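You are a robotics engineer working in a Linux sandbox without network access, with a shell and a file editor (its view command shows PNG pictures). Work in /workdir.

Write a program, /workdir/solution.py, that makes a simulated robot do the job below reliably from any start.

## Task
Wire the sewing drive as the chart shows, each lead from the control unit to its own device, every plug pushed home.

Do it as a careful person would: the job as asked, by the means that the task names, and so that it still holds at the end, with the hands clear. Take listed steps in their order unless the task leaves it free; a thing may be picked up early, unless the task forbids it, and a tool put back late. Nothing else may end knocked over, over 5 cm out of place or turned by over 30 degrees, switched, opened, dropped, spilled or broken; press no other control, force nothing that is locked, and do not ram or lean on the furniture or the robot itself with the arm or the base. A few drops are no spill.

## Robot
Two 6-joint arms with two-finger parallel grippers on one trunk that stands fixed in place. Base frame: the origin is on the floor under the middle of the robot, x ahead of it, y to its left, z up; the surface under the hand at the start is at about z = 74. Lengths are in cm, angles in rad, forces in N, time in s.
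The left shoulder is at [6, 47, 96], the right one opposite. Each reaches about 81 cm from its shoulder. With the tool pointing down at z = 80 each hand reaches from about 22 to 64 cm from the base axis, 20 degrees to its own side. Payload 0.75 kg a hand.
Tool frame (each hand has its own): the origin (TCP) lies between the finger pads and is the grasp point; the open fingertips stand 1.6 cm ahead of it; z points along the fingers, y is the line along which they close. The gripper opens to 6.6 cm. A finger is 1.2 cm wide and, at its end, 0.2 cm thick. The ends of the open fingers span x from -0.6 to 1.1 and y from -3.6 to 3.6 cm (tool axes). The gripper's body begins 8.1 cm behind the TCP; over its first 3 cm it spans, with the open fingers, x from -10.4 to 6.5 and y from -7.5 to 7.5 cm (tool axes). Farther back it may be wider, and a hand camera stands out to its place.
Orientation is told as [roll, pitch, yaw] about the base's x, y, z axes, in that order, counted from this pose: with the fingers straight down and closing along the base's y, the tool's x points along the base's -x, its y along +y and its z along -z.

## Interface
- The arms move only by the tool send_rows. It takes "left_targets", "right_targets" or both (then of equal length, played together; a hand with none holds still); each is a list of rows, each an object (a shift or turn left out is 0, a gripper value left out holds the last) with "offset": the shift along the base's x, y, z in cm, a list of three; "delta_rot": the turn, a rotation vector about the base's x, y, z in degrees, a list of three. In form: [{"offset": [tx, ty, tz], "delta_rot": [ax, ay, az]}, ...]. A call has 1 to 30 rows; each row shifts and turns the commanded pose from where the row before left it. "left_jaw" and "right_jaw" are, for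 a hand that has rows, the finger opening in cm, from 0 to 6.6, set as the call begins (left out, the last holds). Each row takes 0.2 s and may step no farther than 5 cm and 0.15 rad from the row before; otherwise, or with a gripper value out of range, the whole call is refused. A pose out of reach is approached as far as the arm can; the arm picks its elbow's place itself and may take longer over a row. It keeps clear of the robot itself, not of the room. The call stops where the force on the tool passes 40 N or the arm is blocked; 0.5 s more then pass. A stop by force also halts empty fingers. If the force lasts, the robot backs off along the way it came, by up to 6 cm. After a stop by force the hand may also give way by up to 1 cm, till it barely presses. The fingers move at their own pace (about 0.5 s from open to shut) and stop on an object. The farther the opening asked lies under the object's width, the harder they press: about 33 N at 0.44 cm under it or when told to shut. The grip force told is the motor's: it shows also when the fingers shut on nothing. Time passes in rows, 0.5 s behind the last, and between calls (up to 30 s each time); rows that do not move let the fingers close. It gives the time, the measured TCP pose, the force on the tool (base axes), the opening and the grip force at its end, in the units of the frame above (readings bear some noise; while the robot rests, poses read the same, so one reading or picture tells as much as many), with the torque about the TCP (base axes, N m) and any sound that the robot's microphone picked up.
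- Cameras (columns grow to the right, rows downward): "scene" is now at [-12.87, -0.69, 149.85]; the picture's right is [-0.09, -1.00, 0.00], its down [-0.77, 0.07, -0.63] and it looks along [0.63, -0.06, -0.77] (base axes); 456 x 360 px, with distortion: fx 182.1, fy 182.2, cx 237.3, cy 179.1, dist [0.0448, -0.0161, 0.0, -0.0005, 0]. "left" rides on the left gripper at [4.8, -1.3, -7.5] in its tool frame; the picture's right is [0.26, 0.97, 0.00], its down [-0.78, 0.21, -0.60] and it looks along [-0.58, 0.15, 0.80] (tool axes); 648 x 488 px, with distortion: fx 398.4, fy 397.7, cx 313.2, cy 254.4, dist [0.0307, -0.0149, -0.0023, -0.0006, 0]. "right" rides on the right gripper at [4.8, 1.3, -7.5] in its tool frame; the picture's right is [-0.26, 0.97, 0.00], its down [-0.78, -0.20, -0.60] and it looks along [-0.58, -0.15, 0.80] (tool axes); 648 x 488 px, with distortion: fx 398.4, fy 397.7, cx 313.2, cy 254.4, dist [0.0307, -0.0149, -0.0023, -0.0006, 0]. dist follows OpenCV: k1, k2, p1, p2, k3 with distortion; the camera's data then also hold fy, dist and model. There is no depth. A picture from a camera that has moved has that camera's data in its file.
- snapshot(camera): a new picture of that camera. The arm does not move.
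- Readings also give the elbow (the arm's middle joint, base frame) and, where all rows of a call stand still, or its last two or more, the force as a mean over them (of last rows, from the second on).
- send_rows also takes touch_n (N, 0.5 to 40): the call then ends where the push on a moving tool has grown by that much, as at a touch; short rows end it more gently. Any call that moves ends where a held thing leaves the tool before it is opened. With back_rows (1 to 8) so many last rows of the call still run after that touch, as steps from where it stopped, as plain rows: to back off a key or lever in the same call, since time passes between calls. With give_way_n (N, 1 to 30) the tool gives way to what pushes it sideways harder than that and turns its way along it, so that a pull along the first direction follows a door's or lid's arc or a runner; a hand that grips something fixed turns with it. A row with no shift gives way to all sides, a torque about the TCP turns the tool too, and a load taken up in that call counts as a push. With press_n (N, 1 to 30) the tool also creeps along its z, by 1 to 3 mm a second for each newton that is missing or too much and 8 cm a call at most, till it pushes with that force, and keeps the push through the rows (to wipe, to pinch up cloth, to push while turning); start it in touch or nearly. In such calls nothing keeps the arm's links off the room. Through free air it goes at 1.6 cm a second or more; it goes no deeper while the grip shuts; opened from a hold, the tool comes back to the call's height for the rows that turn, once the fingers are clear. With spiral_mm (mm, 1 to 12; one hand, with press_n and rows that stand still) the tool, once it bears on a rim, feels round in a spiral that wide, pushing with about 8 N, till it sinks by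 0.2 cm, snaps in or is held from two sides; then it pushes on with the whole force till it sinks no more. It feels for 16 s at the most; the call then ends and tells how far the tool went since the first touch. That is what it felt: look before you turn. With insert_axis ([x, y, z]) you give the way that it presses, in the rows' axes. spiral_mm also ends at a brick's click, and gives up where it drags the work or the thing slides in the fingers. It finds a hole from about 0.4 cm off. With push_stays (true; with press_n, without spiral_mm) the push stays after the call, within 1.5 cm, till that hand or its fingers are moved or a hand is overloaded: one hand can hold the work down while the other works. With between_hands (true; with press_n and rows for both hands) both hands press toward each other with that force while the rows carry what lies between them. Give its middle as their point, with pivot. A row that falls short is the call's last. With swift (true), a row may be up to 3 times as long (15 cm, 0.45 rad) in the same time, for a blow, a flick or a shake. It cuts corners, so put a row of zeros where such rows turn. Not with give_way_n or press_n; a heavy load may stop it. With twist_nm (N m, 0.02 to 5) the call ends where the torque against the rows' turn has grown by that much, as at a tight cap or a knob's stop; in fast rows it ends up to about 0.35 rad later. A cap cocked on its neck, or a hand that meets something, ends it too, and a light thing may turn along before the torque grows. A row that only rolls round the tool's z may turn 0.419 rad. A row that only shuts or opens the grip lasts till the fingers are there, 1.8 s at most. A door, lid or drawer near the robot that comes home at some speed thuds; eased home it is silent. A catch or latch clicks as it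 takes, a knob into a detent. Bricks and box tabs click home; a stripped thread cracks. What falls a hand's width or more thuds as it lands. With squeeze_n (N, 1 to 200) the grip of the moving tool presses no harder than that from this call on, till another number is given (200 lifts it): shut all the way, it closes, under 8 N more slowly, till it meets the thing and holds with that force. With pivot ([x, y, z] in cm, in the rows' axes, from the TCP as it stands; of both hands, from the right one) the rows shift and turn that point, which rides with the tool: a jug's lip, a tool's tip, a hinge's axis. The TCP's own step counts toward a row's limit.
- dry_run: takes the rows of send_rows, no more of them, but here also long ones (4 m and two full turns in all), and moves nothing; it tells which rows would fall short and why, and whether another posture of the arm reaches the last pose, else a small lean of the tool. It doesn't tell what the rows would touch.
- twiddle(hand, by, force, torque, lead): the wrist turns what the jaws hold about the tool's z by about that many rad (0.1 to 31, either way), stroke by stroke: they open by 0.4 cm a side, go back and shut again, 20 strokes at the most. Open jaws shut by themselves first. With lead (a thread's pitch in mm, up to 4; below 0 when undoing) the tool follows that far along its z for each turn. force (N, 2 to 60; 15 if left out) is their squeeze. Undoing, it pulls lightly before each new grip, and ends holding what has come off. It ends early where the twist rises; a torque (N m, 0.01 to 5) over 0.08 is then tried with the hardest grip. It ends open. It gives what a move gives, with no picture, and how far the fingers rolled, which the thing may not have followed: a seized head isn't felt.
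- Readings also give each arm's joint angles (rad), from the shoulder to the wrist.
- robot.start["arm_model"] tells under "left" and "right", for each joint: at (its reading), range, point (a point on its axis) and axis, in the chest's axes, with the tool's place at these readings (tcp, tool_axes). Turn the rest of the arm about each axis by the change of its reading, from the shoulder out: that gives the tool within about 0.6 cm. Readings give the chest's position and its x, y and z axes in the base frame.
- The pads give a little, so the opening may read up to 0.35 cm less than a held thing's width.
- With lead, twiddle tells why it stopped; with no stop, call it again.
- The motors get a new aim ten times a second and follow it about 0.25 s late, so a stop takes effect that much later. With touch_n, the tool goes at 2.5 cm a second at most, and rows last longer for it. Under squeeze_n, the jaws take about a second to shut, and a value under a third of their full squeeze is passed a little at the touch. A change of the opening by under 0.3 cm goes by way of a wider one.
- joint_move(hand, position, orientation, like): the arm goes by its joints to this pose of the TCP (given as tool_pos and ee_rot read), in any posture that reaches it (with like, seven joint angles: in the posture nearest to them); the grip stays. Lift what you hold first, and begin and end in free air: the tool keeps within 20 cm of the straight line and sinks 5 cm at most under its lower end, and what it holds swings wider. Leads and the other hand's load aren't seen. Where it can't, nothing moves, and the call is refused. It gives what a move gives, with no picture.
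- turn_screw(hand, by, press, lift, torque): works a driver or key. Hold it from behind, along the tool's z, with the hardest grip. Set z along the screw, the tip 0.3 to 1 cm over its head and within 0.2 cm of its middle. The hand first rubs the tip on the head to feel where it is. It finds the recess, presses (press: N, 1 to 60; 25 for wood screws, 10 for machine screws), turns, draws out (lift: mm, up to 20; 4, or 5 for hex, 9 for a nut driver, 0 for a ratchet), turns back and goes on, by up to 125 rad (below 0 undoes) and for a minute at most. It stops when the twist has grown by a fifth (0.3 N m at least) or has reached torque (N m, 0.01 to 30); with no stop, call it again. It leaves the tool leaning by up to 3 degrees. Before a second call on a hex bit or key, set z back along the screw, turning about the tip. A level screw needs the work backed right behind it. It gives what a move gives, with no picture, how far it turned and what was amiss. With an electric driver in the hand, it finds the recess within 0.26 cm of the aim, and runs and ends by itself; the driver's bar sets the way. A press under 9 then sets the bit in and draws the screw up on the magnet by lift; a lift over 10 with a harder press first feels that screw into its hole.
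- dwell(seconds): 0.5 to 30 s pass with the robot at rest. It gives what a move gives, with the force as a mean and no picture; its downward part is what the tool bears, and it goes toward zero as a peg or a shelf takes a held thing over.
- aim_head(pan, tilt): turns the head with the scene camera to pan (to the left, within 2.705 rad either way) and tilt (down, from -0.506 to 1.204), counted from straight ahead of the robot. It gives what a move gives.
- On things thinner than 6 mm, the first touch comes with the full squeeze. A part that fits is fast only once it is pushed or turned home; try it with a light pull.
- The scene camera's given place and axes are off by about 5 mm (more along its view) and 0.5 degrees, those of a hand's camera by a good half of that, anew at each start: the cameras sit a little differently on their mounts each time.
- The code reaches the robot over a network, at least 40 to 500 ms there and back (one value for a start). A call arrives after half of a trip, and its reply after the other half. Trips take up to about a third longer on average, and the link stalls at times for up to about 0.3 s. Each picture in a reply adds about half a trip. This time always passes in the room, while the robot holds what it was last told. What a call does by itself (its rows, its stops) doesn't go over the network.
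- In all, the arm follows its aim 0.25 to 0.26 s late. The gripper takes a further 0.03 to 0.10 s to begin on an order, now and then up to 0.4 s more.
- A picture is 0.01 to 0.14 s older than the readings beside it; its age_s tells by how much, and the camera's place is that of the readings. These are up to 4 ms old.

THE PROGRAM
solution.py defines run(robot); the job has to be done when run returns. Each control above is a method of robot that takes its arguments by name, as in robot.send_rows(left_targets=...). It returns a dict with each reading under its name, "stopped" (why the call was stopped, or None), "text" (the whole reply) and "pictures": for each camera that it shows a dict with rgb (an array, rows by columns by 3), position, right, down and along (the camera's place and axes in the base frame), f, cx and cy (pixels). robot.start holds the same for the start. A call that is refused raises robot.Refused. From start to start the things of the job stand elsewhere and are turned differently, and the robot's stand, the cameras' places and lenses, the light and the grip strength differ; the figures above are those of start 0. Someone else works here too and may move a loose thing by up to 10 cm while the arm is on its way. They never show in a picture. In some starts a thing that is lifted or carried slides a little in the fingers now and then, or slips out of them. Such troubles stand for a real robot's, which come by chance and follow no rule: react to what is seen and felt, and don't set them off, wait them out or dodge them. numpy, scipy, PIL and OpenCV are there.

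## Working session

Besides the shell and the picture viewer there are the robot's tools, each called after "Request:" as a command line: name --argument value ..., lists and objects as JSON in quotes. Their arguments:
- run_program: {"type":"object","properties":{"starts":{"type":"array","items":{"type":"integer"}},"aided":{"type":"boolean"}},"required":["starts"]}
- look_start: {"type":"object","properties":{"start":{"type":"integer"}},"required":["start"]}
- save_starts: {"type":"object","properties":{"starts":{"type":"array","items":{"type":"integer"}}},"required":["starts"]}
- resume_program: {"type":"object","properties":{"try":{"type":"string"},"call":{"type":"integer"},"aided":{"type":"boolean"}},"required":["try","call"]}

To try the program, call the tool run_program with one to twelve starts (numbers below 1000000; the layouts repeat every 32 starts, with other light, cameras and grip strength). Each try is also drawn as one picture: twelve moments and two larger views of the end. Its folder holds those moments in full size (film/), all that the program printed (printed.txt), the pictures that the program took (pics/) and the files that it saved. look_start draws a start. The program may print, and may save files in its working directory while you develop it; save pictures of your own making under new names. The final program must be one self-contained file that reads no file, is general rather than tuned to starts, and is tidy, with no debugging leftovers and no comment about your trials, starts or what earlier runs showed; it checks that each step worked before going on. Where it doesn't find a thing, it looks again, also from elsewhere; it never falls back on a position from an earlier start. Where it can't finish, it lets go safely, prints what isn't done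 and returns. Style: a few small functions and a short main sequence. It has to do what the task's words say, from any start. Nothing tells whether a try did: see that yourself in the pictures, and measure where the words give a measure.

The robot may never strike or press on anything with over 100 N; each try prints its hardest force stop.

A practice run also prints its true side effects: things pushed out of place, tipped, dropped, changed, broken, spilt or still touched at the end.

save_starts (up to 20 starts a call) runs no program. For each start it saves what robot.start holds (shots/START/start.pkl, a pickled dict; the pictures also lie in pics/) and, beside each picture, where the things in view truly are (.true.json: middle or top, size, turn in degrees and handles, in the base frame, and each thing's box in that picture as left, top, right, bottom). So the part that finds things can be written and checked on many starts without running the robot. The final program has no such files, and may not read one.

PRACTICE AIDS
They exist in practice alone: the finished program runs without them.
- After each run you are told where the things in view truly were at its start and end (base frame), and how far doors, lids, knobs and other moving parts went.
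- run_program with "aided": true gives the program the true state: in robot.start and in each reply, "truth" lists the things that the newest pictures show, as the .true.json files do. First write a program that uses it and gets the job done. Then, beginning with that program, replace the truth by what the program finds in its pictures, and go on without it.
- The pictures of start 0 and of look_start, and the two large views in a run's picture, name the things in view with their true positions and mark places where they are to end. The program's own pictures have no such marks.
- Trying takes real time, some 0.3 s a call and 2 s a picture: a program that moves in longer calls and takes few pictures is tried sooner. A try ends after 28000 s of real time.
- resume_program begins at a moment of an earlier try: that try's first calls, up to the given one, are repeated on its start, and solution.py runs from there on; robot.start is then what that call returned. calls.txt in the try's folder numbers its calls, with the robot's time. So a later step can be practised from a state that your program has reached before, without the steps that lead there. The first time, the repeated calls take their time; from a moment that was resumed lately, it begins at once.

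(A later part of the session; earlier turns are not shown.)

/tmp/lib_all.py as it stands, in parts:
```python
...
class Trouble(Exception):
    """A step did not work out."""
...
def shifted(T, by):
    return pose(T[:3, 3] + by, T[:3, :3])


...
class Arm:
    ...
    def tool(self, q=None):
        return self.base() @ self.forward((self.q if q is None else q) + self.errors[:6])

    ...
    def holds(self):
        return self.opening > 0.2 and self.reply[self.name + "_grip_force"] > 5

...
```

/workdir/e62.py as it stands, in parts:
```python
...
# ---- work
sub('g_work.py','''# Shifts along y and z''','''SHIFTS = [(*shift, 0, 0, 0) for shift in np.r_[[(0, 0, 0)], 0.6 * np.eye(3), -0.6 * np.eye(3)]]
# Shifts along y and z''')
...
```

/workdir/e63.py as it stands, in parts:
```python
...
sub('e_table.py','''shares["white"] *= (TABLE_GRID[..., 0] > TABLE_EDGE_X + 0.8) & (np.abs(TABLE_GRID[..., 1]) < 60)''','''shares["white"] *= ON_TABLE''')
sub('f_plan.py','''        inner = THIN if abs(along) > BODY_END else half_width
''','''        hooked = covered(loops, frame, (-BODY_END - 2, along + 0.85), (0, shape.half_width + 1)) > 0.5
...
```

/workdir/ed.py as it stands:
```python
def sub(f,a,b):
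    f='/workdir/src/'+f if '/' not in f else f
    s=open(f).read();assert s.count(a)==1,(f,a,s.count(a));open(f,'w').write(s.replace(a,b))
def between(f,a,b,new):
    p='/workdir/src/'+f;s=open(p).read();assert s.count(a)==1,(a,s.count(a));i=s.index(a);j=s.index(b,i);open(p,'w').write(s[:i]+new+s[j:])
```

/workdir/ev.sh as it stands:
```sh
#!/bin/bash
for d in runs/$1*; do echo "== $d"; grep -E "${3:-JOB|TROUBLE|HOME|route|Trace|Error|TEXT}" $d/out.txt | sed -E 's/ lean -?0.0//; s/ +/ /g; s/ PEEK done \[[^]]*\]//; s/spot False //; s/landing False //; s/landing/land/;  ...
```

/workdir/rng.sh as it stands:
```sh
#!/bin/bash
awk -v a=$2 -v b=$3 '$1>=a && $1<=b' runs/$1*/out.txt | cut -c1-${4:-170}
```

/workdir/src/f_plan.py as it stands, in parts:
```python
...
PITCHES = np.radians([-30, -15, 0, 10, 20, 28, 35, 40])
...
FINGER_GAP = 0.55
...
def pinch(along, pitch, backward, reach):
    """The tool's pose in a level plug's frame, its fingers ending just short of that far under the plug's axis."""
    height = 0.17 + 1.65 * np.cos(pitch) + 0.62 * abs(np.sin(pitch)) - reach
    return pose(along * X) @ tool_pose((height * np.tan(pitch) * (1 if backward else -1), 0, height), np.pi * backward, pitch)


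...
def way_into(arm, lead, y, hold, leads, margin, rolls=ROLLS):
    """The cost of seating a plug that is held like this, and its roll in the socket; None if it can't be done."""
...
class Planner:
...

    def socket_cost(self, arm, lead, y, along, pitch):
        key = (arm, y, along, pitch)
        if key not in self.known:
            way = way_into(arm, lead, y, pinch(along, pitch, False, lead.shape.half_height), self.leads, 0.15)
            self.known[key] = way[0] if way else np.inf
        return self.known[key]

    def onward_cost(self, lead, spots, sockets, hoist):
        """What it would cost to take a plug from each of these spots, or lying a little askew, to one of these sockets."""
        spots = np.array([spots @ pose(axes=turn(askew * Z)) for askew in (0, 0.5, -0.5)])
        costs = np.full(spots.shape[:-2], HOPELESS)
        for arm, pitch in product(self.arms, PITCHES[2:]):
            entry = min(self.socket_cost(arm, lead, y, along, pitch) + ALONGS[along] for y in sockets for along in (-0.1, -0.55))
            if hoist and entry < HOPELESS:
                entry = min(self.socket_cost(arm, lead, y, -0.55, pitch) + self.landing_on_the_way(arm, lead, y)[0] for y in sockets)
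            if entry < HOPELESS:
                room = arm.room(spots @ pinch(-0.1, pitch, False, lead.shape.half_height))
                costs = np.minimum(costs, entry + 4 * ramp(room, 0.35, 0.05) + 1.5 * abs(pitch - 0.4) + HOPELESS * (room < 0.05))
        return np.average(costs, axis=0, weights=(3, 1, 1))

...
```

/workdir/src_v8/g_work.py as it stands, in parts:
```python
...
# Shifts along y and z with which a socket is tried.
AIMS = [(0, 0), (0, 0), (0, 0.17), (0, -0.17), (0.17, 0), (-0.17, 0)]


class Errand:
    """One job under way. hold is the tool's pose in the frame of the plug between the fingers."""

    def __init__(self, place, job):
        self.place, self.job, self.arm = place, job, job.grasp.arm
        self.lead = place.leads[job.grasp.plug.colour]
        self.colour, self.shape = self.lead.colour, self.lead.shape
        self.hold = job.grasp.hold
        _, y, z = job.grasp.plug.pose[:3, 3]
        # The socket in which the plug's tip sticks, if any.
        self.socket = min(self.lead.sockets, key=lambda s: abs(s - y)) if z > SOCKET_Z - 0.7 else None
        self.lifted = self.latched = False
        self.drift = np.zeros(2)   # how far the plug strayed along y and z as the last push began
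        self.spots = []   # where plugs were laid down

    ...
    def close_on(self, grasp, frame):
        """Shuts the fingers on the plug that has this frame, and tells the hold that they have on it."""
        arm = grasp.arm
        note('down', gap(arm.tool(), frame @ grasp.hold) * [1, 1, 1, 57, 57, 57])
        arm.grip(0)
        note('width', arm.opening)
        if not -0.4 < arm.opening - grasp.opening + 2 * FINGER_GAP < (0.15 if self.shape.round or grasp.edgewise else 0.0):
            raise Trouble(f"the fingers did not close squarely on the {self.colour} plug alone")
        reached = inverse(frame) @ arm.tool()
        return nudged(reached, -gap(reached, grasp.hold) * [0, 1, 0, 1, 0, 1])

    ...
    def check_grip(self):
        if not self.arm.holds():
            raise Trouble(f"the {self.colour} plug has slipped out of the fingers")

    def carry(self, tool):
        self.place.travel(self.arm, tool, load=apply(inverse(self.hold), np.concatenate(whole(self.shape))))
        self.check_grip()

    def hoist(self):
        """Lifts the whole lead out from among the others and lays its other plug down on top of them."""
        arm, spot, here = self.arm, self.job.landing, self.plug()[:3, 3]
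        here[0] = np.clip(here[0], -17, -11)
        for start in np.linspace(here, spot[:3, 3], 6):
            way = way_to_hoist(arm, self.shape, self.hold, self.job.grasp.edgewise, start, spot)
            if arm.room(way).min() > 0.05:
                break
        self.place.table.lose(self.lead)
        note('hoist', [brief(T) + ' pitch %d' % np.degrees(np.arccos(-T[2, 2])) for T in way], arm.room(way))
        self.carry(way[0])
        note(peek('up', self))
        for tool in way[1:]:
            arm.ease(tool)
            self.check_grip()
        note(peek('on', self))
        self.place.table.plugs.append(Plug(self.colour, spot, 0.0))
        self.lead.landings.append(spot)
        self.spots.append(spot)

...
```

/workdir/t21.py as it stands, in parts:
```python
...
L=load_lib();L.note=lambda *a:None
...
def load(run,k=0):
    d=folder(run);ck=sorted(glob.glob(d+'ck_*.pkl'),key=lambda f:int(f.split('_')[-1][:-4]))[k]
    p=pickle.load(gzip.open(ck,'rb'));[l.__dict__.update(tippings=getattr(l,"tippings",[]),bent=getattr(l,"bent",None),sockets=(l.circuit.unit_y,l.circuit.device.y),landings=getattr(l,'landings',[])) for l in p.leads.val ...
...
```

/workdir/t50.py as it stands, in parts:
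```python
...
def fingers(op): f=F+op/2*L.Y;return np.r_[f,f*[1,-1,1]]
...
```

Request:
run_program --starts '[64,67,70,71,74,75,76,77]' --aided true

```text
start 64: the program ran to its end; ended at 1139 s after 594 calls; force stops 0; side effects: none; picture: runs/030_start64/film.png
truly, at the start (base frame, cm): yellow lead middle [39.9, -23.2, 74.3]; yellow plug middle [36.1, -36.6, 74.7], turned 172.0 degrees; yellow plug middle [39.9, -37.1, 74.7], turned 172.0 degrees; red lead middle [32.7, -40.9, 74.3]; red plug middle [25.5, -30.2, 74.7], turned 25.0 degrees; red plug middle [28.9, -28.6, 74.7], turned 25.0 degrees; blue lead middle [45.7, 16.1, 74.3]; blue plug middle [42.0, 4.8, 74.7], turned 147.0 degrees; blue plug middle [45.2, 2.7, 74.7], turned 147.0 degrees; green lead middle [32.2, 25.0, 74.3]; white lead middle [31.1, -18.2, 74.3]; white plug middle [37.5, -7.0, 74.7], turned -38.0 degrees; white plug middle [40.5, -9.3, 74.7], turned -38.0 degrees; wiring chart middle [64.9, -11.5, 87.3], turned -90.0 degrees
truly, at the end (base frame, cm): yellow lead middle [37.3, 15.7, 76.1]; yellow plug middle [46.9, 30.0, 77.2], turned -90.0 degrees; yellow plug middle [46.9, 1.4, 77.2], turned -90.0 degrees; red lead middle [34.3, 7.8, 76.6]; red plug middle [45.9, 15.5, 77.2], turned -90.0 degrees; red plug middle [45.9, -2.8, 77.2], turned 90.0 degrees; blue lead middle [34.4, -18.3, 75.4]; blue plug middle [46.1, -7.0, 77.2], turned 91.0 degrees; blue plug middle [46.1, -27.0, 77.2], turned -90.0 degrees; green lead middle [35.1, -24.5, 76.0]; green plug middle [46.9, -37.5, 77.2], turned 90.0 degrees; green plug middle [46.9, -11.2, 77.2], turned 90.0 degrees; white lead middle [36.7, -30.6, 75.9]; white plug middle [45.9, -46.5, 77.2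], turned -91.0 degrees; white plug middle [45.9, -15.4, 77.2], turned 91.0 degrees
the green plug sits too awkwardly in the fingers
all plugs are home

start 67: the program ran to its end; ended at 1246 s after 619 calls; force stops 0; side effects: none; picture: runs/030_start67/film.png
truly, at the start (base frame, cm): yellow lead middle [48.4, -23.1, 74.3]; yellow plug middle [46.0, -36.6, 74.7], turned 172.0 degrees; yellow plug middle [49.7, -37.1, 74.7], turned 172.0 degrees; red lead middle [32.1, -34.4, 74.3]; red plug middle [28.6, -21.9, 74.7], turned 7.0 degrees; red plug middle [32.4, -21.5, 74.7], turned 7.0 degrees; blue lead middle [47.3, 29.6, 74.3]; blue plug middle [41.0, 18.0, 74.7], turned 160.0 degrees; blue plug middle [44.6, 16.7, 74.7], turned 160.0 degrees; green lead middle [38.7, 26.7, 74.3]; green plug middle [36.2, 39.8, 74.7], turned 15.0 degrees; green plug middle [39.9, 40.8, 74.7], turned 15.0 degrees; white lead middle [36.2, -6.9, 74.3]; white plug middle [28.8, 3.7, 74.7], turned 26.0 degrees; white plug middle [32.3, 5.4, 74.7], turned 26.0 degrees; wiring chart middle [69.9, -6.5, 87.3], turned -90.0 degrees
truly, at the end (base frame, cm): yellow lead middle [42.3, 20.9, 76.2]; yellow plug middle [51.9, 35.0, 77.2], turned -90.0 degrees; yellow plug middle [51.9, 6.4, 77.2], turned -91.0 degrees; red lead middle [39.3, 10.3, 74.9]; red plug middle [50.9, 20.5, 77.1], turned -90.0 degrees; red plug middle [50.9, 2.3, 77.2], turned -91.0 degrees; blue lead middle [41.5, -12.1, 75.8]; blue plug middle [51.1, -2.0, 77.2], turned 91.0 degrees; blue plug middle [51.0, -22.0, 77.2], turned -90.0 degrees; green lead middle [40.4, -20.1, 76.5]; green plug middle [52.0, -32.5, 77.2], turned 90.0 degrees; green plug middle [52.0, -6.2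, 77.2], turned 74.0 degrees; white lead middle [41.3, -25.7, 75.5]; white plug middle [50.8, -10.4, 77.2], turned -91.0 degrees; white plug middle [51.0, -41.5, 77.2], turned -91.0 degrees
all plugs are home

start 70: the program ran to its end; ended at 1282 s after 662 calls; force stops 0; side effects: none; picture: runs/030_start70/film.png
truly, at the start (base frame, cm): yellow lead middle [47.8, -17.7, 74.4]; yellow plug middle [44.4, -31.0, 74.7], turned 177.0 degrees; yellow plug middle [48.1, -31.7, 74.7], turned 178.0 degrees; red lead middle [33.8, -40.5, 74.3]; red plug middle [32.3, -27.7, 74.7], turned -1.0 degrees; red plug middle [36.1, -27.8, 74.7], turned -2.0 degrees; blue lead middle [41.5, 30.8, 74.3]; blue plug middle [39.9, 17.8, 74.7], turned -179.0 degrees; blue plug middle [43.7, 17.8, 74.7], turned -179.0 degrees; green lead middle [26.9, 12.1, 74.2]; green plug middle [28.7, 25.9, 74.7], turned -15.0 degrees; green plug middle [32.4, 24.9, 74.7], turned -15.0 degrees; white lead middle [43.5, -14.3, 74.3]; white plug middle [38.7, -2.0, 74.7], turned 13.0 degrees; white plug middle [42.2, -1.6, 74.7], turned 13.0 degrees; wiring chart middle [69.9, -6.5, 87.3], turned -90.0 degrees
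truly, at the end (base frame, cm): yellow lead middle [41.3, 21.5, 76.2]; yellow plug middle [51.9, 35.0, 77.2], turned 90.0 degrees; yellow plug middle [52.0, 6.4, 77.2], turned -90.0 degrees; red lead middle [46.0, 8.7, 75.2]; red plug middle [50.9, 2.2, 77.2], turned -91.0 degrees; red plug middle [50.9, 20.5, 77.1], turned 90.0 degrees; blue lead middle [40.7, -14.2, 76.9]; blue plug middle [51.1, -2.0, 77.2], turned -88.0 degrees; blue plug middle [51.1, -22.0, 77.2], turned 90.0 degrees; green lead middle [40.1, -18.3, 75.9]; green plug middle [51.9, -32.5, 77.2], turned 90.0 degrees; green plug middle [51.9, -6.2, 77.2], turned 90.0 degrees; white lead middle [42.1, -24.7, 77.4]; white plug middle [50.8, -10.4, 77.3], turned -90.0 degrees; white plug middle [50.9, -41.4, 77.2], turned -93.0 degrees
the red plug sits too awkwardly in the fingers
all plugs are home

start 71: the program ran to its end; ended at 1165 s after 627 calls; force stops 0; side effects: none; picture: runs/030_start71/film.png
truly, at the start (base frame, cm): yellow lead middle [33.3, -14.6, 74.3]; yellow plug middle [40.5, -26.7, 74.7], turned -142.0 degrees; yellow plug middle [43.3, -24.2, 74.7], turned -142.0 degrees; red lead middle [31.9, -26.5, 74.3]; red plug middle [24.3, -16.1, 74.7], turned 28.0 degrees; red plug middle [27.6, -14.3, 74.7], turned 28.0 degrees; blue lead middle [38.1, 35.9, 74.4]; blue plug middle [39.9, 25.5, 74.7], turned -155.0 degrees; blue plug middle [43.3, 27.1, 74.7], turned -155.0 degrees; green lead middle [33.4, 32.4, 74.3]; green plug middle [32.7, 46.4, 74.7], turned -5.0 degrees; green plug middle [36.5, 46.1, 74.7], turned -5.0 degrees; white lead middle [33.3, -4.4, 74.4]; white plug middle [30.4, 8.1, 74.7], turned 9.0 degrees; white plug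 middle [33.7, 8.6, 74.7], turned 5.0 degrees; wiring chart middle [64.1, -4.6, 87.3], turned -88.0 degrees
truly, at the end (base frame, cm): yellow lead middle [38.1, 27.8, 76.1]; yellow plug middle [47.0, 11.4, 77.2], turned 90.0 degrees; yellow plug middle [46.9, 40.0, 77.2], turned 84.0 degrees; red lead middle [34.4, 15.1, 76.1]; red plug middle [45.9, 7.2, 77.1], turned 90.0 degrees; red plug middle [45.9, 25.5, 77.2], turned -90.0 degrees; blue lead middle [40.4, -5.7, 75.7]; blue plug middle [46.1, 3.0, 77.2], turned -89.0 degrees; blue plug middle [46.1, -17.0, 77.2], turned -90.0 degrees; green lead middle [35.1, -14.0, 75.2]; green plug middle [46.9, -1.2, 77.2], turned -90.0 degrees; green plug middle [46.9, -27.5, 77.2], turned -91.0 degrees; white lead middle [38.7, -21.0, 76.0]; white plug middle [46.0, -36.4, 77.2], turned -91.0 degrees; white plug middle [45.9, -5.5, 77.3], turned -89.0 degrees
the fingers did not close squarely on the blue plug alone
all plugs are home

start 74: the program ran to its end; ended at 1295 s after 625 calls; force stops 0; side effects: none; picture: runs/030_start74/film.png
truly, at the start (base frame, cm): yellow lead middle [47.6, -15.1, 74.3]; yellow plug middle [42.5, -27.9, 74.7], turned 162.0 degrees; yellow plug middle [46.1, -29.1, 74.7], turned 162.0 degrees; red lead middle [37.7, -40.1, 74.3]; red plug middle [33.5, -27.9, 74.7], turned 11.0 degrees; red plug middle [37.2, -27.2, 74.7], turned 10.0 degrees; blue lead middle [35.5, 25.7, 74.3]; blue plug middle [34.9, 12.3, 74.7], turned -175.0 degrees; blue plug middle [38.5, 13.1, 74.7], turned -169.0 degrees; green lead middle [36.8, 26.3, 74.4]; green plug middle [30.5, 39.7, 74.8], turned 19.0 degrees; green plug middle [34.5, 39.0, 74.8], turned 21.0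 degrees; white lead middle [37.8, -4.9, 74.3]; white plug middle [43.6, 6.7, 74.7], turned -35.0 degrees; white plug middle [46.7, 4.5, 74.7], turned -35.0 degrees; wiring chart middle [69.9, -6.5, 87.3], turned -90.0 degrees
truly, at the end (base frame, cm): yellow lead middle [40.9, 21.3, 75.5]; yellow plug middle [52.0, 6.4, 77.2], turned -90.0 degrees; yellow plug middle [51.9, 35.0, 77.2], turned -91.0 degrees; red lead middle [44.5, 11.3, 75.7]; red plug middle [50.9, 2.2, 77.2], turned -90.0 degrees; red plug middle [50.8, 20.4, 77.2], turned 91.0 degrees; blue lead middle [41.6, -11.3, 76.2]; green lead middle [40.6, -18.4, 77.0]; white lead middle [42.4, -25.5, 75.7]; white plug middle [50.9, -41.5, 77.2], turned -92.0 degrees; white plug middle [50.9, -10.4, 77.2], turned 90.0 degrees
the left arm fell short: stopped in row 12 (left hand): the held thing left the tool; the commanded pose is now the measured one
all plugs are home

start 75: the program ran to its end; ended at 1715 s after 918 calls; force stops 0; side effects: none; picture: runs/030_start75/film.png
truly, at the start (base frame, cm): yellow lead middle [45.2, -3.4, 74.3]; yellow plug middle [46.4, -15.0, 74.7], turned 163.0 degrees; yellow plug middle [50.0, -16.0, 74.7], turned 163.0 degrees; red lead middle [35.8, -23.9, 74.3]; red plug middle [32.0, -11.5, 74.7], turned 9.0 degrees; red plug middle [35.8, -10.9, 74.7], turned 9.0 degrees; blue lead middle [44.7, 28.7, 74.3]; blue plug middle [38.0, 17.4, 74.7], turned 158.0 degrees; blue plug middle [41.5, 15.9, 74.7], turned 158.0 degrees; green lead middle [33.0, 31.8, 74.3]; green plug middle [33.4, 45.7, 74.7], turned -9.0 degrees; green plug middle [37.1, 45.1, 74.7], turned -9.0 degrees; white lead middle [47.6, -4.2, 74.6]; white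 plug middle [41.2, 6.1, 74.7], turned 32.0 degrees; white plug middle [44.4, 8.1, 74.7], turned 32.0 degrees; wiring chart middle [69.2, 4.3, 87.3], turned -89.0 degrees
truly, at the end (base frame, cm): yellow lead middle [41.6, 29.4, 76.9]; yellow plug middle [52.0, 16.4, 77.2], turned -90.0 degrees; yellow plug middle [51.9, 45.0, 77.2], turned 90.0 degrees; red lead middle [45.0, 18.2, 76.1]; red plug middle [50.9, 30.4, 77.2], turned -89.0 degrees; red plug middle [50.9, 12.3, 77.2], turned 88.0 degrees; blue lead middle [44.6, -4.9, 76.5]; blue plug middle [51.1, 8.0, 77.2], turned -90.0 degrees; blue plug middle [51.1, -12.0, 77.2], turned 90.0 degrees; green lead middle [42.2, -9.5, 76.0]; green plug middle [51.9, -22.5, 77.2], turned -91.0 degrees; green plug middle [51.9, 3.8, 77.2], turned -90.0 degrees; white lead middle [43.1, -16.8, 75.5]; white plug middle [50.9, -31.4, 77.1], turned 95.0 degrees; white plug middle [50.9, -0.4, 77.2], turned -89.0 degrees
the green plug sits too awkwardly in the fingers
the left arm fell short: stopped in row 10 (left hand): the held thing left the tool; the commanded pose is now the measured one
the blue plug is not seen between the fingers as it should be
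all plugs are home

start 76: the program ran to its end; ended at 1282 s after 602 calls; force stops 0; side effects: none; picture: runs/030_start76/film.png
truly, at the start (base frame, cm): yellow lead middle [35.7, -23.7, 74.3]; yellow plug middle [39.1, -37.2, 74.7], turned -158.0 degrees; yellow plug middle [42.6, -35.8, 74.7], turned -158.0 degrees; red lead middle [31.0, -34.1, 74.3]; red plug middle [24.6, -22.9, 74.7], turned 22.0 degrees; red plug middle [28.1, -21.5, 74.7], turned 21.0 degrees; blue lead middle [36.6, 29.8, 74.3]; blue plug middle [40.7, 17.4, 74.7], turned -153.0 degrees; blue plug middle [44.1, 19.1, 74.7], turned -153.0 degrees; green lead middle [34.4, 16.0, 74.3]; green plug middle [32.5, 29.9, 74.7], turned 0.0 degrees; green plug middle [36.3, 29.9, 74.7], turned 0.0 degrees; white lead middle [25.6, -15.8, 74.3]; white plug middle [31.7, -5.0, 74.7], turned -26.0 degrees; white plug middle [35.1, -6.7, 74.7], turned -26.0 degrees; wiring chart middle [64.9, -6.5, 87.3], turned -90.0 degrees
truly, at the end (base frame, cm): yellow lead middle [35.8, 20.9, 75.4]; yellow plug middle [46.9, 6.4, 77.2], turned 90.0 degrees; yellow plug middle [46.9, 35.0, 77.2], turned -89.0 degrees; red lead middle [40.5, 11.7, 75.9]; red plug middle [45.9, 20.5, 77.2], turned 90.0 degrees; red plug middle [45.9, 2.2, 77.1], turned 90.0 degrees; blue lead middle [36.5, -12.6, 75.3]; blue plug middle [46.1, -2.0, 77.2], turned -89.0 degrees; blue plug middle [46.1, -22.0, 77.2], turned -90.0 degrees; green lead middle [35.7, -18.4, 75.9]; green plug middle [46.9, -32.5, 77.2], turned -90.0 degrees; green plug middle [46.9, -6.2, 77.2], turned 90.0 degrees; white lead middle [37.9, -25.6, 75.8]; white plug middle [45.9, -41.5, 77.2], turned -90.0 degrees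; white plug middle [46.0, -10.4, 77.2], turned -91.0 degrees
all plugs are home

start 77: the program ran to its end; ended at 1268 s after 678 calls; force stops 0; side effects: none; picture: runs/030_start77/film.png
truly, at the start (base frame, cm): yellow lead middle [36.8, -17.1, 75.8]; yellow plug middle [32.8, -29.3, 74.7], turned 164.0 degrees; yellow plug middle [36.4, -30.3, 74.7], turned 164.0 degrees; red lead middle [32.6, -17.0, 74.3]; red plug middle [36.8, -4.7, 74.7], turned -27.0 degrees; red plug middle [40.2, -6.5, 74.7], turned -27.0 degrees; blue lead middle [31.0, 29.6, 74.3]; blue plug middle [37.5, 18.2, 74.7], turned -142.0 degrees; blue plug middle [40.5, 20.5, 74.7], turned -142.0 degrees; green lead middle [35.8, 38.2, 74.3]; green plug middle [28.2, 49.9, 74.7], turned 26.0 degrees; green plug middle [31.6, 51.5, 74.7], turned 25.0 degrees; white lead middle [33.8, -3.9, 74.4]; white plug middle [33.0, 7.5, 74.7], turned 21.0 degrees; white plug middle [36.6, 8.9, 74.7], turned 21.0 degrees; wiring chart middle [64.9, -1.5, 87.3], turned -90.0 degrees
truly, at the end (base frame, cm): yellow lead middle [36.4, 26.3, 75.8]; yellow plug middle [46.9, 40.0, 77.2], turned 91.0 degrees; yellow plug middle [46.9, 11.4, 77.2], turned -90.0 degrees; red lead middle [36.7, 13.2, 75.2]; red plug middle [45.9, 7.2, 77.1], turned -90.0 degrees; red plug middle [45.8, 25.5, 77.2], turned -90.0 degrees; blue lead middle [36.2, -9.9, 76.0]; blue plug middle [46.1, 2.9, 77.2], turned -88.0 degrees; blue plug middle [46.0, -17.1, 77.3], turned -87.0 degrees; green lead middle [35.6, -13.9, 76.3]; green plug middle [47.0, -1.2, 77.2], turned -90.0 degrees; green plug middle [47.0, -27.5, 77.2], turned 90.0 degrees; white lead middle [36.3, -20.7, 75.5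]; white plug middle [45.9, -5.5, 77.3], turned -87.0 degrees; white plug middle [45.8, -36.4, 77.2], turned -93.0 degrees
all plugs are home
```

```bash
cd /workdir; ./ev.sh 030 150 "TROUBLE|route|Trace|Error|relay [0-9(]" | grep -v "reversed\|replan"; for d in runs/030*; do echo -n "$(grep -c JOB $d/out.txt) "; grep "PEEK end" $d/out.txt | sed -E 's/ t(88|89|90|91|92)\)/)/g; s/ y-?[0-9]+\)/)/g; s/ 3.2\)/)/g' | cut -c1-230; done
```

```text
== runs/030_start64
73 route 24 0.15
409 TROUBLE the green plug sits too awkwardly in the fingers
== runs/030_start67
== runs/030_start70
472 TROUBLE the red plug sits too awkwardly in the fingers
== runs/030_start71
91 TROUBLE the fingers did not close squarely on the blue plug alone
== runs/030_start74
442 TROUBLE short: stopped in row 12 (left hand): the held thing left the tool
== runs/030_start75
405 TROUBLE the green plug sits too awkwardly in the fingers
568 TROUBLE short: stopped in row 10 (left hand): the held thing left the tool
591 TROUBLE the blue plug is not seen between the fingers as it should be
787 JOB left blue cost 11.9 grasp 4.2 0.90 pitch -35 back edge relay (-15.0 -8.0 11.0 yaw 45) slant 28 crossed from (-16.0 24.8 1.0 yaw 20) roll -90 t
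== runs/030_start76
== runs/030_start77
14 594 PEEK end None y(-0.6 37.0) y(-0.6 8.4) r(-1.6 22.5) r(-1.6 4.2) b(-1.4 0.0) b(-1.4 -20.0) g(-0.6 -30.5) g(-0.6 -4.2) w(-1.6 -39.5) w(-1.6 -8.4)
14 619 PEEK end None y(-0.6 37.0) y(-0.6 8.4) r(-1.6 22.5 3.1) r(-1.6 4.3) b(-1.4 0.0) b(-1.5 -20.0) g(-0.5 -30.5) g(-0.5 -4.2) w(-1.7 -8.4) w(-1.5 -39.5)
16 662 PEEK end None y(-0.6 37.0) y(-0.5 8.4) r(-1.6 4.2) r(-1.6 22.5 3.1) b(-1.4 0.0) b(-1.4 -20.0) g(-0.6 -30.5) g(-0.6 -4.2) w(-1.7 -8.4 3.3) w(-1.6 -39.4)
16 627 PEEK end None y(0.9 12.1) y(1.8 40.7) r(-0.4 7.9 3.1) r(0.3 26.2) b(-0.3 3.7) b(-1.0 -16.3) g(0.3 -0.5) g(-0.6 -26.8) w(-1.8 -35.6) w(-0.8 -4.8 3.3)
15 625 PEEK end None y(-0.5 8.4) y(-0.6 37.0) r(-1.6 4.2) r(-1.7 22.4) b(-1.4 0.0) b(-1.4 -20.0) g(-0.5 -4.2) w(-1.6 -39.5) w(-1.6 -8.4)
25 918 PEEK end None y(0.4 7.9) y(0.8 36.5) r(-0.4 21.9) r(-0.8 3.8) b(-0.6 -0.5) b(-1.0 -20.5) g(-0.4 -31.0) g(0.1 -4.7) w(-1.5 -39.9 3.1) w(-1.0 -8.9)
14 602 PEEK end None y(-0.6 8.4) y(-0.6 37.0) r(-1.6 22.5) r(-1.6 4.2 3.1) b(-1.4 0.0) b(-1.4 -20.0) g(-0.6 -30.5) g(-0.6 -4.2) w(-1.6 -39.5) w(-1.5 -8.4)
15 678 PEEK end None y(-0.6 37.0) y(-0.6 8.4) r(-1.6 4.2 3.1) r(-1.7 22.5) b(-1.4 -0.1) b(-1.5 -20.1 3.3) g(-0.5 -4.2) g(-0.5 -30.5) w(-1.6 -8.5 3.3) w(-1.7 -39.4)
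```

```bash
cd /workdir && f() { ./rng.sh $1 $2 $3 175 | grep -v "plugs \[\|push\|look\|CHECK\|propped\|TEXT"; echo; }; f 030_start74 424 446; f 030_start75 385 407; f 030_start75 550 640; f 030_start64 388 411; f 030_start70 458 474
```

```text
431 home fit red 4.20 0.79 [-0.07  0.02  0.07 -0.09  1.02 -0.17] vs truth [-0.02  0.02  0.07] pitch 1.0 yaw -0.2
432 HOME red 4.20 PEEK done [ 10. -16.  -7.] r(-1.6 4.2 3.2 y0 t90) r(-8.0 22.2 0.7 y-113 t90)
434 JOB left red cost 0.7 grasp 0.7 -0.10 pitch 10  lean 0.0    from (-8.1 22.2 0.7 yaw 70)  spot False landing False to 22.50
436 hover fit 0.92 [ 0.01  0.03  0.03  0.41 -1.02 -3.07] roll 0 vs truth [-0.07 -0.05  0.03] pitch -0.8 yaw 0.1
440 down [-0.16  0.21 -0.17  0.36  0.6   0.17]
441 width 1.90
442 TROUBLE the left arm fell short: stopped in row 12 (left hand): the held thing left the tool; the commanded pose is now the measured one

394 JOB right green cost 9.5 grasp 9.3 -0.95 pitch 0  lean 0.0   crossed from (-13.6 -11.4 0.8 yaw -149)  spot False landing False to -30.50
397 hover fit 0.62 [-0.04 -0.06  0.03  0.01  1.66 -3.67] roll 0 vs truth [ 0.47 -0.36 -0.27] pitch -7.4 yaw -4.7
401 down [-0.15 -0.21  0.14 -0.27  0.08  0.01]
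402 width 1.41
405 hold fit False 0.72 [-0.27  0.06 -0.03  0.26 -8.3  -0.19] vs truth [-0.05  0.44 -0.35] pitch -16.1 yaw -3.4 1.39
405 TROUBLE the green plug sits too awkwardly in the fingers
406 put down (-9.0 -27.9 0.8 yaw -90)

557 home fit red 4.20 0.82 [-0.13 -0.03  0.   -0.86 -0.23  0.35] vs truth [ 0.72 -0.45  0.  ] pitch -0.2 yaw -0.4
558 HOME red 4.20 PEEK done [10. -8. -6.] r(-0.5 22.0 3.2 y0 t90) r(-0.9 3.7 3.2 y-179 t90)
560 JOB left blue cost 23.3 grasp 5.9 0.35 pitch 35  lean 0.0    from (-14.7 9.8 0.7 yaw -109)  spot False landing (-19.0 18.0 0.7 yaw 90) to 0.00
562 hover fit 0.91 [ 0.03 -0.09 -0.07  0.29 -0.03 -1.98] roll 0 vs truth [ 0.1  -0.95 -0.07] pitch 0.3 yaw 1.0
566 down [-0.06 -0.15  0.17 -0.37 -0.47 -0.18]
567 width 1.90
567 hoist ['(-14.6 8.4 53.0 yaw -89) pitch 95', '(-19.1 27.5 53.0 yaw -89) pitch 95', '(-18.8 -8.4 31.2 yaw 90) pitch 80'] [0.54 0.33 0.58]
568 TROUBLE the left arm fell short: stopped in row 10 (left hand): the held thing left the tool; the commanded pose is now the measured one
574 JOB left blue cost 30.7 grasp 12.4 -0.10 pitch 28  lean 0.0   crossed from (-15.1 8.9 0.7 yaw -109)  spot False landing (-19.0 16.0 0.7 yaw 93) to 0.00
576 hover fit 0.81 [-0.05 -0.1  -0.07  0.65 -1.08 -2.01] roll 0 vs truth [ 0.12 -0.96 -0.07] pitch 1.0 yaw 1.0
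580 down [ 0.13 -0.16  0.2  -0.12 -0.16 -0.28]
581 width 1.98
582 hoist ['(-12.2 12.9 52.9 yaw -86) pitch 95', '(-19.6 26.5 52.9 yaw -86) pitch 95', '(-17.4 -10.5 30.8 yaw 93) pitch 65'] [0.55 0.32 0.41]
584 PEEK up [ 2. -2. -6.] r(-11.7 15.6 20.1 y166 t17) r(-7.6 7.7 40.8 y-120 t3) b(-14.0 8.8 0.7 y-109 t90) b(-9.3 8.9 0.7 y-118 t90)
588 PEEK on [-8.  9. -2.] r(-18.5 -4.4 1.8 y170 t58) r(-13.9 -13.1 16.4 y-131 t3) b(-14.0 8.8 0.7 y-109 t90) b(-9.3 8.9 0.7 y-118 t90)
591 hold fit True 0.00 [ 0.  0. -0.  0. -0.  0.] vs truth [6.84 5.93 5.41] pitch 0.4 yaw 49.8 0.25
591 TROUBLE the blue plug is not seen between the fingers as it should be
592 put down (-18.0 -9.8 0.7 yaw -30)
605 home fit white -39.50 0.59 [ 0.1   0.09 -0.28 11.3  -0.6  -1.31] vs truth [-0.17 -0.45 -0.19] pitch 1.5 yaw 5.4
607 home fit green -30.50 0.85 [ 0.03  0.03 -0.13 -6.14  0.35 -0.84] vs truth [-0.13  0.48 -0.13] pitch 0.3 yaw 1.1
609 home fit white -8.40 0.48 [ 0.25  0.04 -0.41 12.62  0.05  0.83] vs truth [-0.3   0.52 -0.41] pitch -0.0 yaw 0.8
612 home fit green -4.20 0.82 [ 0.07 -0.01 -0.17 -9.01 -1.56 -0.04] vs truth [-0.53  0.46 -0.17] pitch -1.6 yaw 1.1
612 home fit red 4.20 0.00 [-0. -0.  0.  0.  0.  0.] vs truth [19.09 -6.31  2.2 ] pitch -0.0 yaw -17.7
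612 askew fit red 4.20 0.00 [-0.24 -0.45  0.   -0.   -0.   14.25] vs truth [18.72 -6.65  2.2 ] pitch -0.0 yaw -3.7
614 home fit red 4.20 0.00 [ 0. -0.  0.  0.  0.  0.] vs truth [19.09 -6.31  2.2 ] pitch -0.0 yaw -17.7
614 askew fit red 4.20 0.00 [-0.24 -0.45  0.   -0.    0.   14.25] vs truth [18.72 -6.65  2.2 ] pitch -0.0 yaw -3.7
616 home fit red 4.20 0.00 [-0. -0. -0.  0.  0.  0.] vs truth [19.09 -6.31  2.2 ] pitch -0.0 yaw -17.7
616 askew fit red 4.20 0.00 [-0.24 -0.45 -0.   -0.   -0.   14.25] vs truth [18.72 -6.65  2.2 ] pitch -0.0 yaw -3.7
618 home fit red 4.20 0.00 [-0. -0. -0.  0.  0.  0.] vs truth [19.09 -6.31  2.2 ] pitch -0.0 yaw -17.7
618 askew fit red 4.20 0.00 [-0.24 -0.45  0.   -0.    0.   14.25] vs truth [18.72 -6.65  2.2 ] pitch -0.0 yaw -3.7
620 JOB left red cost 4.5 grasp 3.9 -0.10 pitch 10  lean 0.0    from (-22.9 1.2 0.7 yaw 130)  spot False landing False to 4.20
623 hover fit 0.83 [ 0.05  0.02 -0.05  1.1  -0.08  0.6 ] roll 0 vs truth [-0.69 -0.56 -0.05] pitch -0.8 yaw -0.6
627 down [ 0.03 -0.05  0.13  0.05 -0.04 -0.36]
628 width 1.92
631 hold fit True 0.79 [ 0.02  0.07 -0.13  0.6   1.5   0.39] vs truth [ 0.82 -0.37 -0.05] pitch 0.4 yaw -1.6 1.92
634 hold fit True 0.83 [ 0.02  0.   -0.03 -0.   -0.2  -0.13] vs truth [ 0.73 -0.42 -0.04] pitch 1.0 yaw -1.8 1.92

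395 home fit green -30.50 0.87 [ 0.01 -0.08 -0.13 10.48 -1.81  0.32] vs truth [ 1.89  0.09 -0.12] pitch -0.8 yaw -1.2
396 HOME green -30.50 PEEK done [-0. -1. -6.] g(-0.6 -30.5 3.2 y179 t91) g(-16.8 -3.4 0.8 y71 t86)
398 JOB right green cost 6.7 grasp 6.2 0.35 pitch 40  lean 0.0    from (-16.8 -4.3 0.8 yaw 90)  spot False landing False to -4.20
401 hover fit 0.74 [-0.08  0.25 -0.18 -1.46 -7.05 -5.12] roll 0 vs truth [ 0.32 -0.19 -0.18] pitch 5.0 yaw 13.6
405 down [-0.16  0.04 -0.03 -0.14  0.23  0.02]
406 width 1.40
409 hold fit True 0.86 [-0.39 -0.02  0.33  0.39  7.12 -0.23] vs truth [ 1.29 -0.89  0.07] pitch 6.7 yaw 54.1 1.38
409 TROUBLE the green plug sits too awkwardly in the fingers
410 put down (-12.0 -10.6 0.8 yaw 119)

460 home fit red 4.20 0.75 [-0.16  0.01  0.06 -0.73 -0.27 -0.31] vs truth [-0.11  0.01  0.06] pitch -1.3 yaw -0.3
461 HOME red 4.20 PEEK done [ 11. -15.  -7.] r(-1.6 4.2 3.2 y0 t91) r(-8.6 21.8 0.7 y-104 t90)
463 JOB left red cost 0.3 grasp 0.3 -0.10 pitch 10  lean 0.0    from (-8.7 21.8 0.7 yaw 80)  spot False landing False to 22.50
465 hover fit 0.93 [ 0.07  0.05  0.01 -0.68 -1.19 -3.51] roll -1 vs truth [-0.06  0.02  0.01] pitch 0.4 yaw -0.5
469 down [-0.11  0.3  -0.23  0.51  0.28  0.2 ]
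470 width 1.90
472 hold fit True 0.87 [-0.06  0.04 -0.03 -0.52  1.21  1.64] vs truth [-0.07  0.02 -0.01] pitch 1.6 yaw -0.3 1.90
472 TROUBLE the red plug sits too awkwardly in the fingers
473 put down (-10.5 26.3 0.7 yaw 90)
```

```bash
cd /workdir && cat > t55.py <<'EOF'
import glob,collections
for d in sorted(glob.glob('runs/02[7-9]_start*/')+glob.glob('runs/030*/')):
    W=collections.defaultdict(list)
    for l in open(d+'out.txt'):
        w=l.split()
        if ' JOB ' in l: job=w;edge=' edge ' in l
        if len(w)>2 and w[1]=='width':
            k='boot' if abs(float(job[8]))>1.5 else 'edge' if edge else 'flat' if job[3] in('red','blue') else 'round'
            W[k].append(int(round(100*float(w[2]))))
    print(d[5:-1],*['%s %s'%(k[0],' '.join(map(str,sorted(v)))) for k,v in sorted(W.items())],sep=' | ')
EOF
python t55.py
```

```text
027_start34 | f 129 129 130 130 130 131 131 133 189 189 189 189 191 191 191 192 192 193 | r 136 136 138 138 139 140 141 144
027_start35 | f 129 130 187 189 190 190 190 190 | r 133 135 137 138 138 140 141
027_start37 | b 47 | f 127 128 128 129 186 187 189 189 189 189 190 190 191 | r 134 134 134 136 136 137 140 141
027_start39 | f 189 189 190 190 192 192 192 | r 136 136 137 137 138 138 139 140
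027_start40 | b 50 | f 188 188 189 189 190 | r 121 135 135 136 137 137 138 139
027_start43 | f 185 186 187 189 189 189 193 | r 135 135 135 135 135 136 136 138 138 139 139 140 145
027_start46 | f 127 128 128 128 129 129 129 129 130 130 130 131 131 132 186 188 188 189 189 190 190 190 190 190 190 191 192 192 192 192 192 225 | r 136 136 137 138 138 138 138 139 140
027_start47 | b 55 55 | f 2 131 187 188 189 190 190 193 | r 135 135 136 136 136 137 139
028_start33 | b 54 | e 125 | f 188 190 191 191 193
028_start36 | f 187 189 190 190 191 193 193
028_start41 | e 128 186 | f 187 188 190 190 190 191
028_start44 | e 128 190 | f 187 188 189 192 193 193
029_start65 | b 54 | e 127 188 | f 188 189 190 191 | r 133 135 135 137 137 138 138 145
029_start66 | e 128 133 190 | f 190 190 191 192 192 | r 136 137 138 139 139 139 140 140 142
029_start68 | b 45 | f 185 187 189 189 190 191 | r 134 135 135 136 136 136 136 137 138 138
029_start69 | f 187 188 188 190 191 192 192 | r 136 137 137 138 139 139 139 140
029_start72 | b 120 | f 187 189 189 191 192 192 | r 134 135 135 137 138 138 139 139
029_start73 | f 190 190 191 192 194 | r 133 136 136 137 138 138 139
029_start78 | b 48 | f 185 188 188 189 190 191 204 | r 134 136 136 137 137 138 138
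029_start79 | b 53 | e 130 | f 189 189 189 189 | r 135 136 137 138 138 138 139 139 139
030_start64 | f 187 189 190 190 190 190 | r 135 136 136 136 138 138 138 140
030_start67 | f 186 188 190 190 191 194 | r 137 137 138 138 139 139 140 142
030_start70 | f 187 187 187 189 190 190 191 | r 134 135 135 135 136 137 137 138
030_start71 | b 50 | f 67 187 187 187 189 190 191 | r 135 135 137 138 138 139 141
030_start74 | f 188 189 190 190 190 191 195 | r 136 137 137 138 138 139 140 142
030_start75 | e 129 131 192 | f 189 190 191 191 192 192 192 193 194 198 | r 135 138 139 139 139 140 140 141 143 148 149
030_start76 | b 57 | f 189 189 190 190 192 192 | r 135 137 137 137 138 138 141
030_start77 | b 46 | e 128 | f 187 188 188 188 188 189 | r 132 134 136 136 137 139
```

```bash
cd /workdir && cat > e64.py <<'EOF'
from ed import sub, between
sub('g_work.py','''        if not -0.4 < arm.opening - grasp.opening + 2 * FINGER_GAP < (0.15 if self.shape.round or grasp.edgewise else 0.0):
            raise Trouble(f"the fingers did not close squarely on the {self.colour} plug alone")
''','''        excess = arm.opening - grasp.opening + 2 * FINGER_GAP
        if not -0.4 < excess < (0.15 if self.shape.round or grasp.edgewise else -0.03):
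            raise Trouble(f"the fingers did not close squarely on the {self.colour} plug alone")
        self.width = arm.opening
''')
sub('g_work.py','''        self.hold = job.grasp.hold
        _, y, z''','''        self.hold, self.width = job.grasp.hold, 0.0
        _, y, z''')
sub('g_work.py','''    """One job under way. hold is the tool's pose in the frame of the plug between the fingers."""''','''    """One job under way. hold is the tool's pose in the frame of the plug between the fingers, width their opening."""''')
sub('g_work.py','''        if not self.arm.holds():
            raise Trouble(f"the {self.colour} plug has slipped''','''        if not self.arm.holds() or self.arm.opening < 0.5 * self.width:
            raise Trouble(f"the {self.colour} plug has slipped''')
sub('g_work.py','''        self.carry(way[0])
''','''        self.carry(shifted(arm.tool(), (LIFT - arm.tool()[2, 3]) * Z))
        self.carry(way[0])
''')
sub('g_work.py','''AIMS = [(0, 0), (0, 0), (0, 0.17), (0, -0.17), (0.17, 0), (-0.17, 0)]
''','''AIMS = [(0, 0), (0, 0), (0, 0.17), (0, -0.17), (0.17, 0), (-0.17, 0)]
LIFT = 11.0   # the height at which the grip is checked before a hoist
''')
between('f_plan.py','''    def socket_cost(self''','''    def onward_cost''','''    def socket_cost(self, arm, lead, y, along, slant):
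        """The cost of seating a plug with this grasp; it is higher if the plug must not shift between the fingers."""
        def way(askew, margin):
            hold = pinch(along, slant + askew, False, lead.shape.half_height)
            return way_into(arm, lead, y, hold, self.leads, margin)

        key = (arm, y, along, slant)
        if key not in self.known:
            planned = way(0, 0.15)
            self.known[key] = planned[0] + sum(1.5 * (not way(a, 0)) for a in (-0.07, 0.07)) if planned else np.inf
        return self.known[key]

''')
EOF
python e64.py && cat > t56.py <<'EOF'
from t21 import *
p=load('030_start70');P=p.planner
for c,lead in p.leads.items():
    for y in lead.sockets:
        for a in p.arms:
            r=[P.socket_cost(a,lead,y,al,s) for al in (-0.1,) for s in L.PITCHES[2:]]
            if min(r)<99: print(c,y,a.name[0],np.round(r,1))
EOF
python t56.py; python t21.py 030_start70
```

```text
yellow 8.4 l [inf 2.2 1.8 1.5 1.3 1.3]
yellow 8.4 r [inf inf 6.2 6.5 6.1 5.7]
yellow 37.0 l [inf 0.2 0.4 0.4 0.6 0.6]
red 4.2 l [inf inf inf 3.3 2.1 1.8]
red 22.5 l [inf 0.  0.7 1.6 1.8 1.7]
blue 0.0 r [inf inf inf 3.5 2.3 2. ]
blue -20.0 r [inf 0.  1.1 1.9 2.1 2. ]
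green -4.2 l [inf inf 6.2 6.4 6.1 5.7]
green -4.2 r [inf 2.2 1.9 1.5 1.3 1.3]
green -30.5 r [inf 0.2 0.4 0.4 0.4 0.4]
white -8.4 r [inf 0.3 0.2 0.1 0.2 0.3]
white -39.5 r [inf 0.6 0.8 0.6 0.6 0.6]
030_start70 base [-52.67   2.23 -74.35]
  5s l blue 12.5 g0.9 a0.3 p28 (-12.6 20.0 y-90) spot (-18.0 -7.8 y-30) land (-12.0 14.0 y103)
  1s r blue 3.7 g0.4 a-0.1 p40 (-18.0 -7.8 y-30) to 0.0 land (-17.0 -18.0 y-85)
  0s r blue 0.3 g0.3 a-0.1 p10 (-17.0 -18.0 y-85) to -20.0
  5s r yellow 11.0 g0.1 a-0.1 p20 (-8.1 -28.0 y-90) spot (-15.0 6.2 y0) land (-10.0 -26.0 y-81)
  2s l yellow 2.2 g0.3 a-0.1 p35 (-15.0 6.2 y0) to 8.4 land (-17.0 40.0 y75)
  0s l yellow 0.5 g0.1 a-0.1 p20 (-17.0 40.0 y75) to 37.0
  6s r red 12.5 g0.3 a-0.1 p10 (-16.5 -25.8 y90) spot (-18.0 6.2 y29) land (-17.0 -26.0 y-88)
  1s l red 3.6 g0.4 a-0.1 p40 (-18.0 6.2 y29) to 4.2 land (-10.0 24.0 y92)
  0s l red 0.6 g0.6 a-0.1 p10 (-10.0 24.0 y92) to 22.5
  6s r white 3.9 g3.1 a-0.1 p28 (-13.6 0.0 y100) to -8.4 land (-17.0 -38.0 y-76)
  0s r white 0.7 g0.1 a-0.1 p28 (-17.0 -38.0 y-76) to -39.5
  3s l green 11.3 g0.1 a-0.1 p20 (-20.4 26.0 y80) spot (-18.0 0.2 y0) land (-17.0 34.0 y88)
  2s r green 2.5 g0.3 a-0.1 p35 (-18.0 0.2 y0) to -4.2 land (-17.0 -36.0 y-75)
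  0s r green 0.5 g0.1 a-0.1 p20 (-17.0 -36.0 y-75) to -30.5
none []
```

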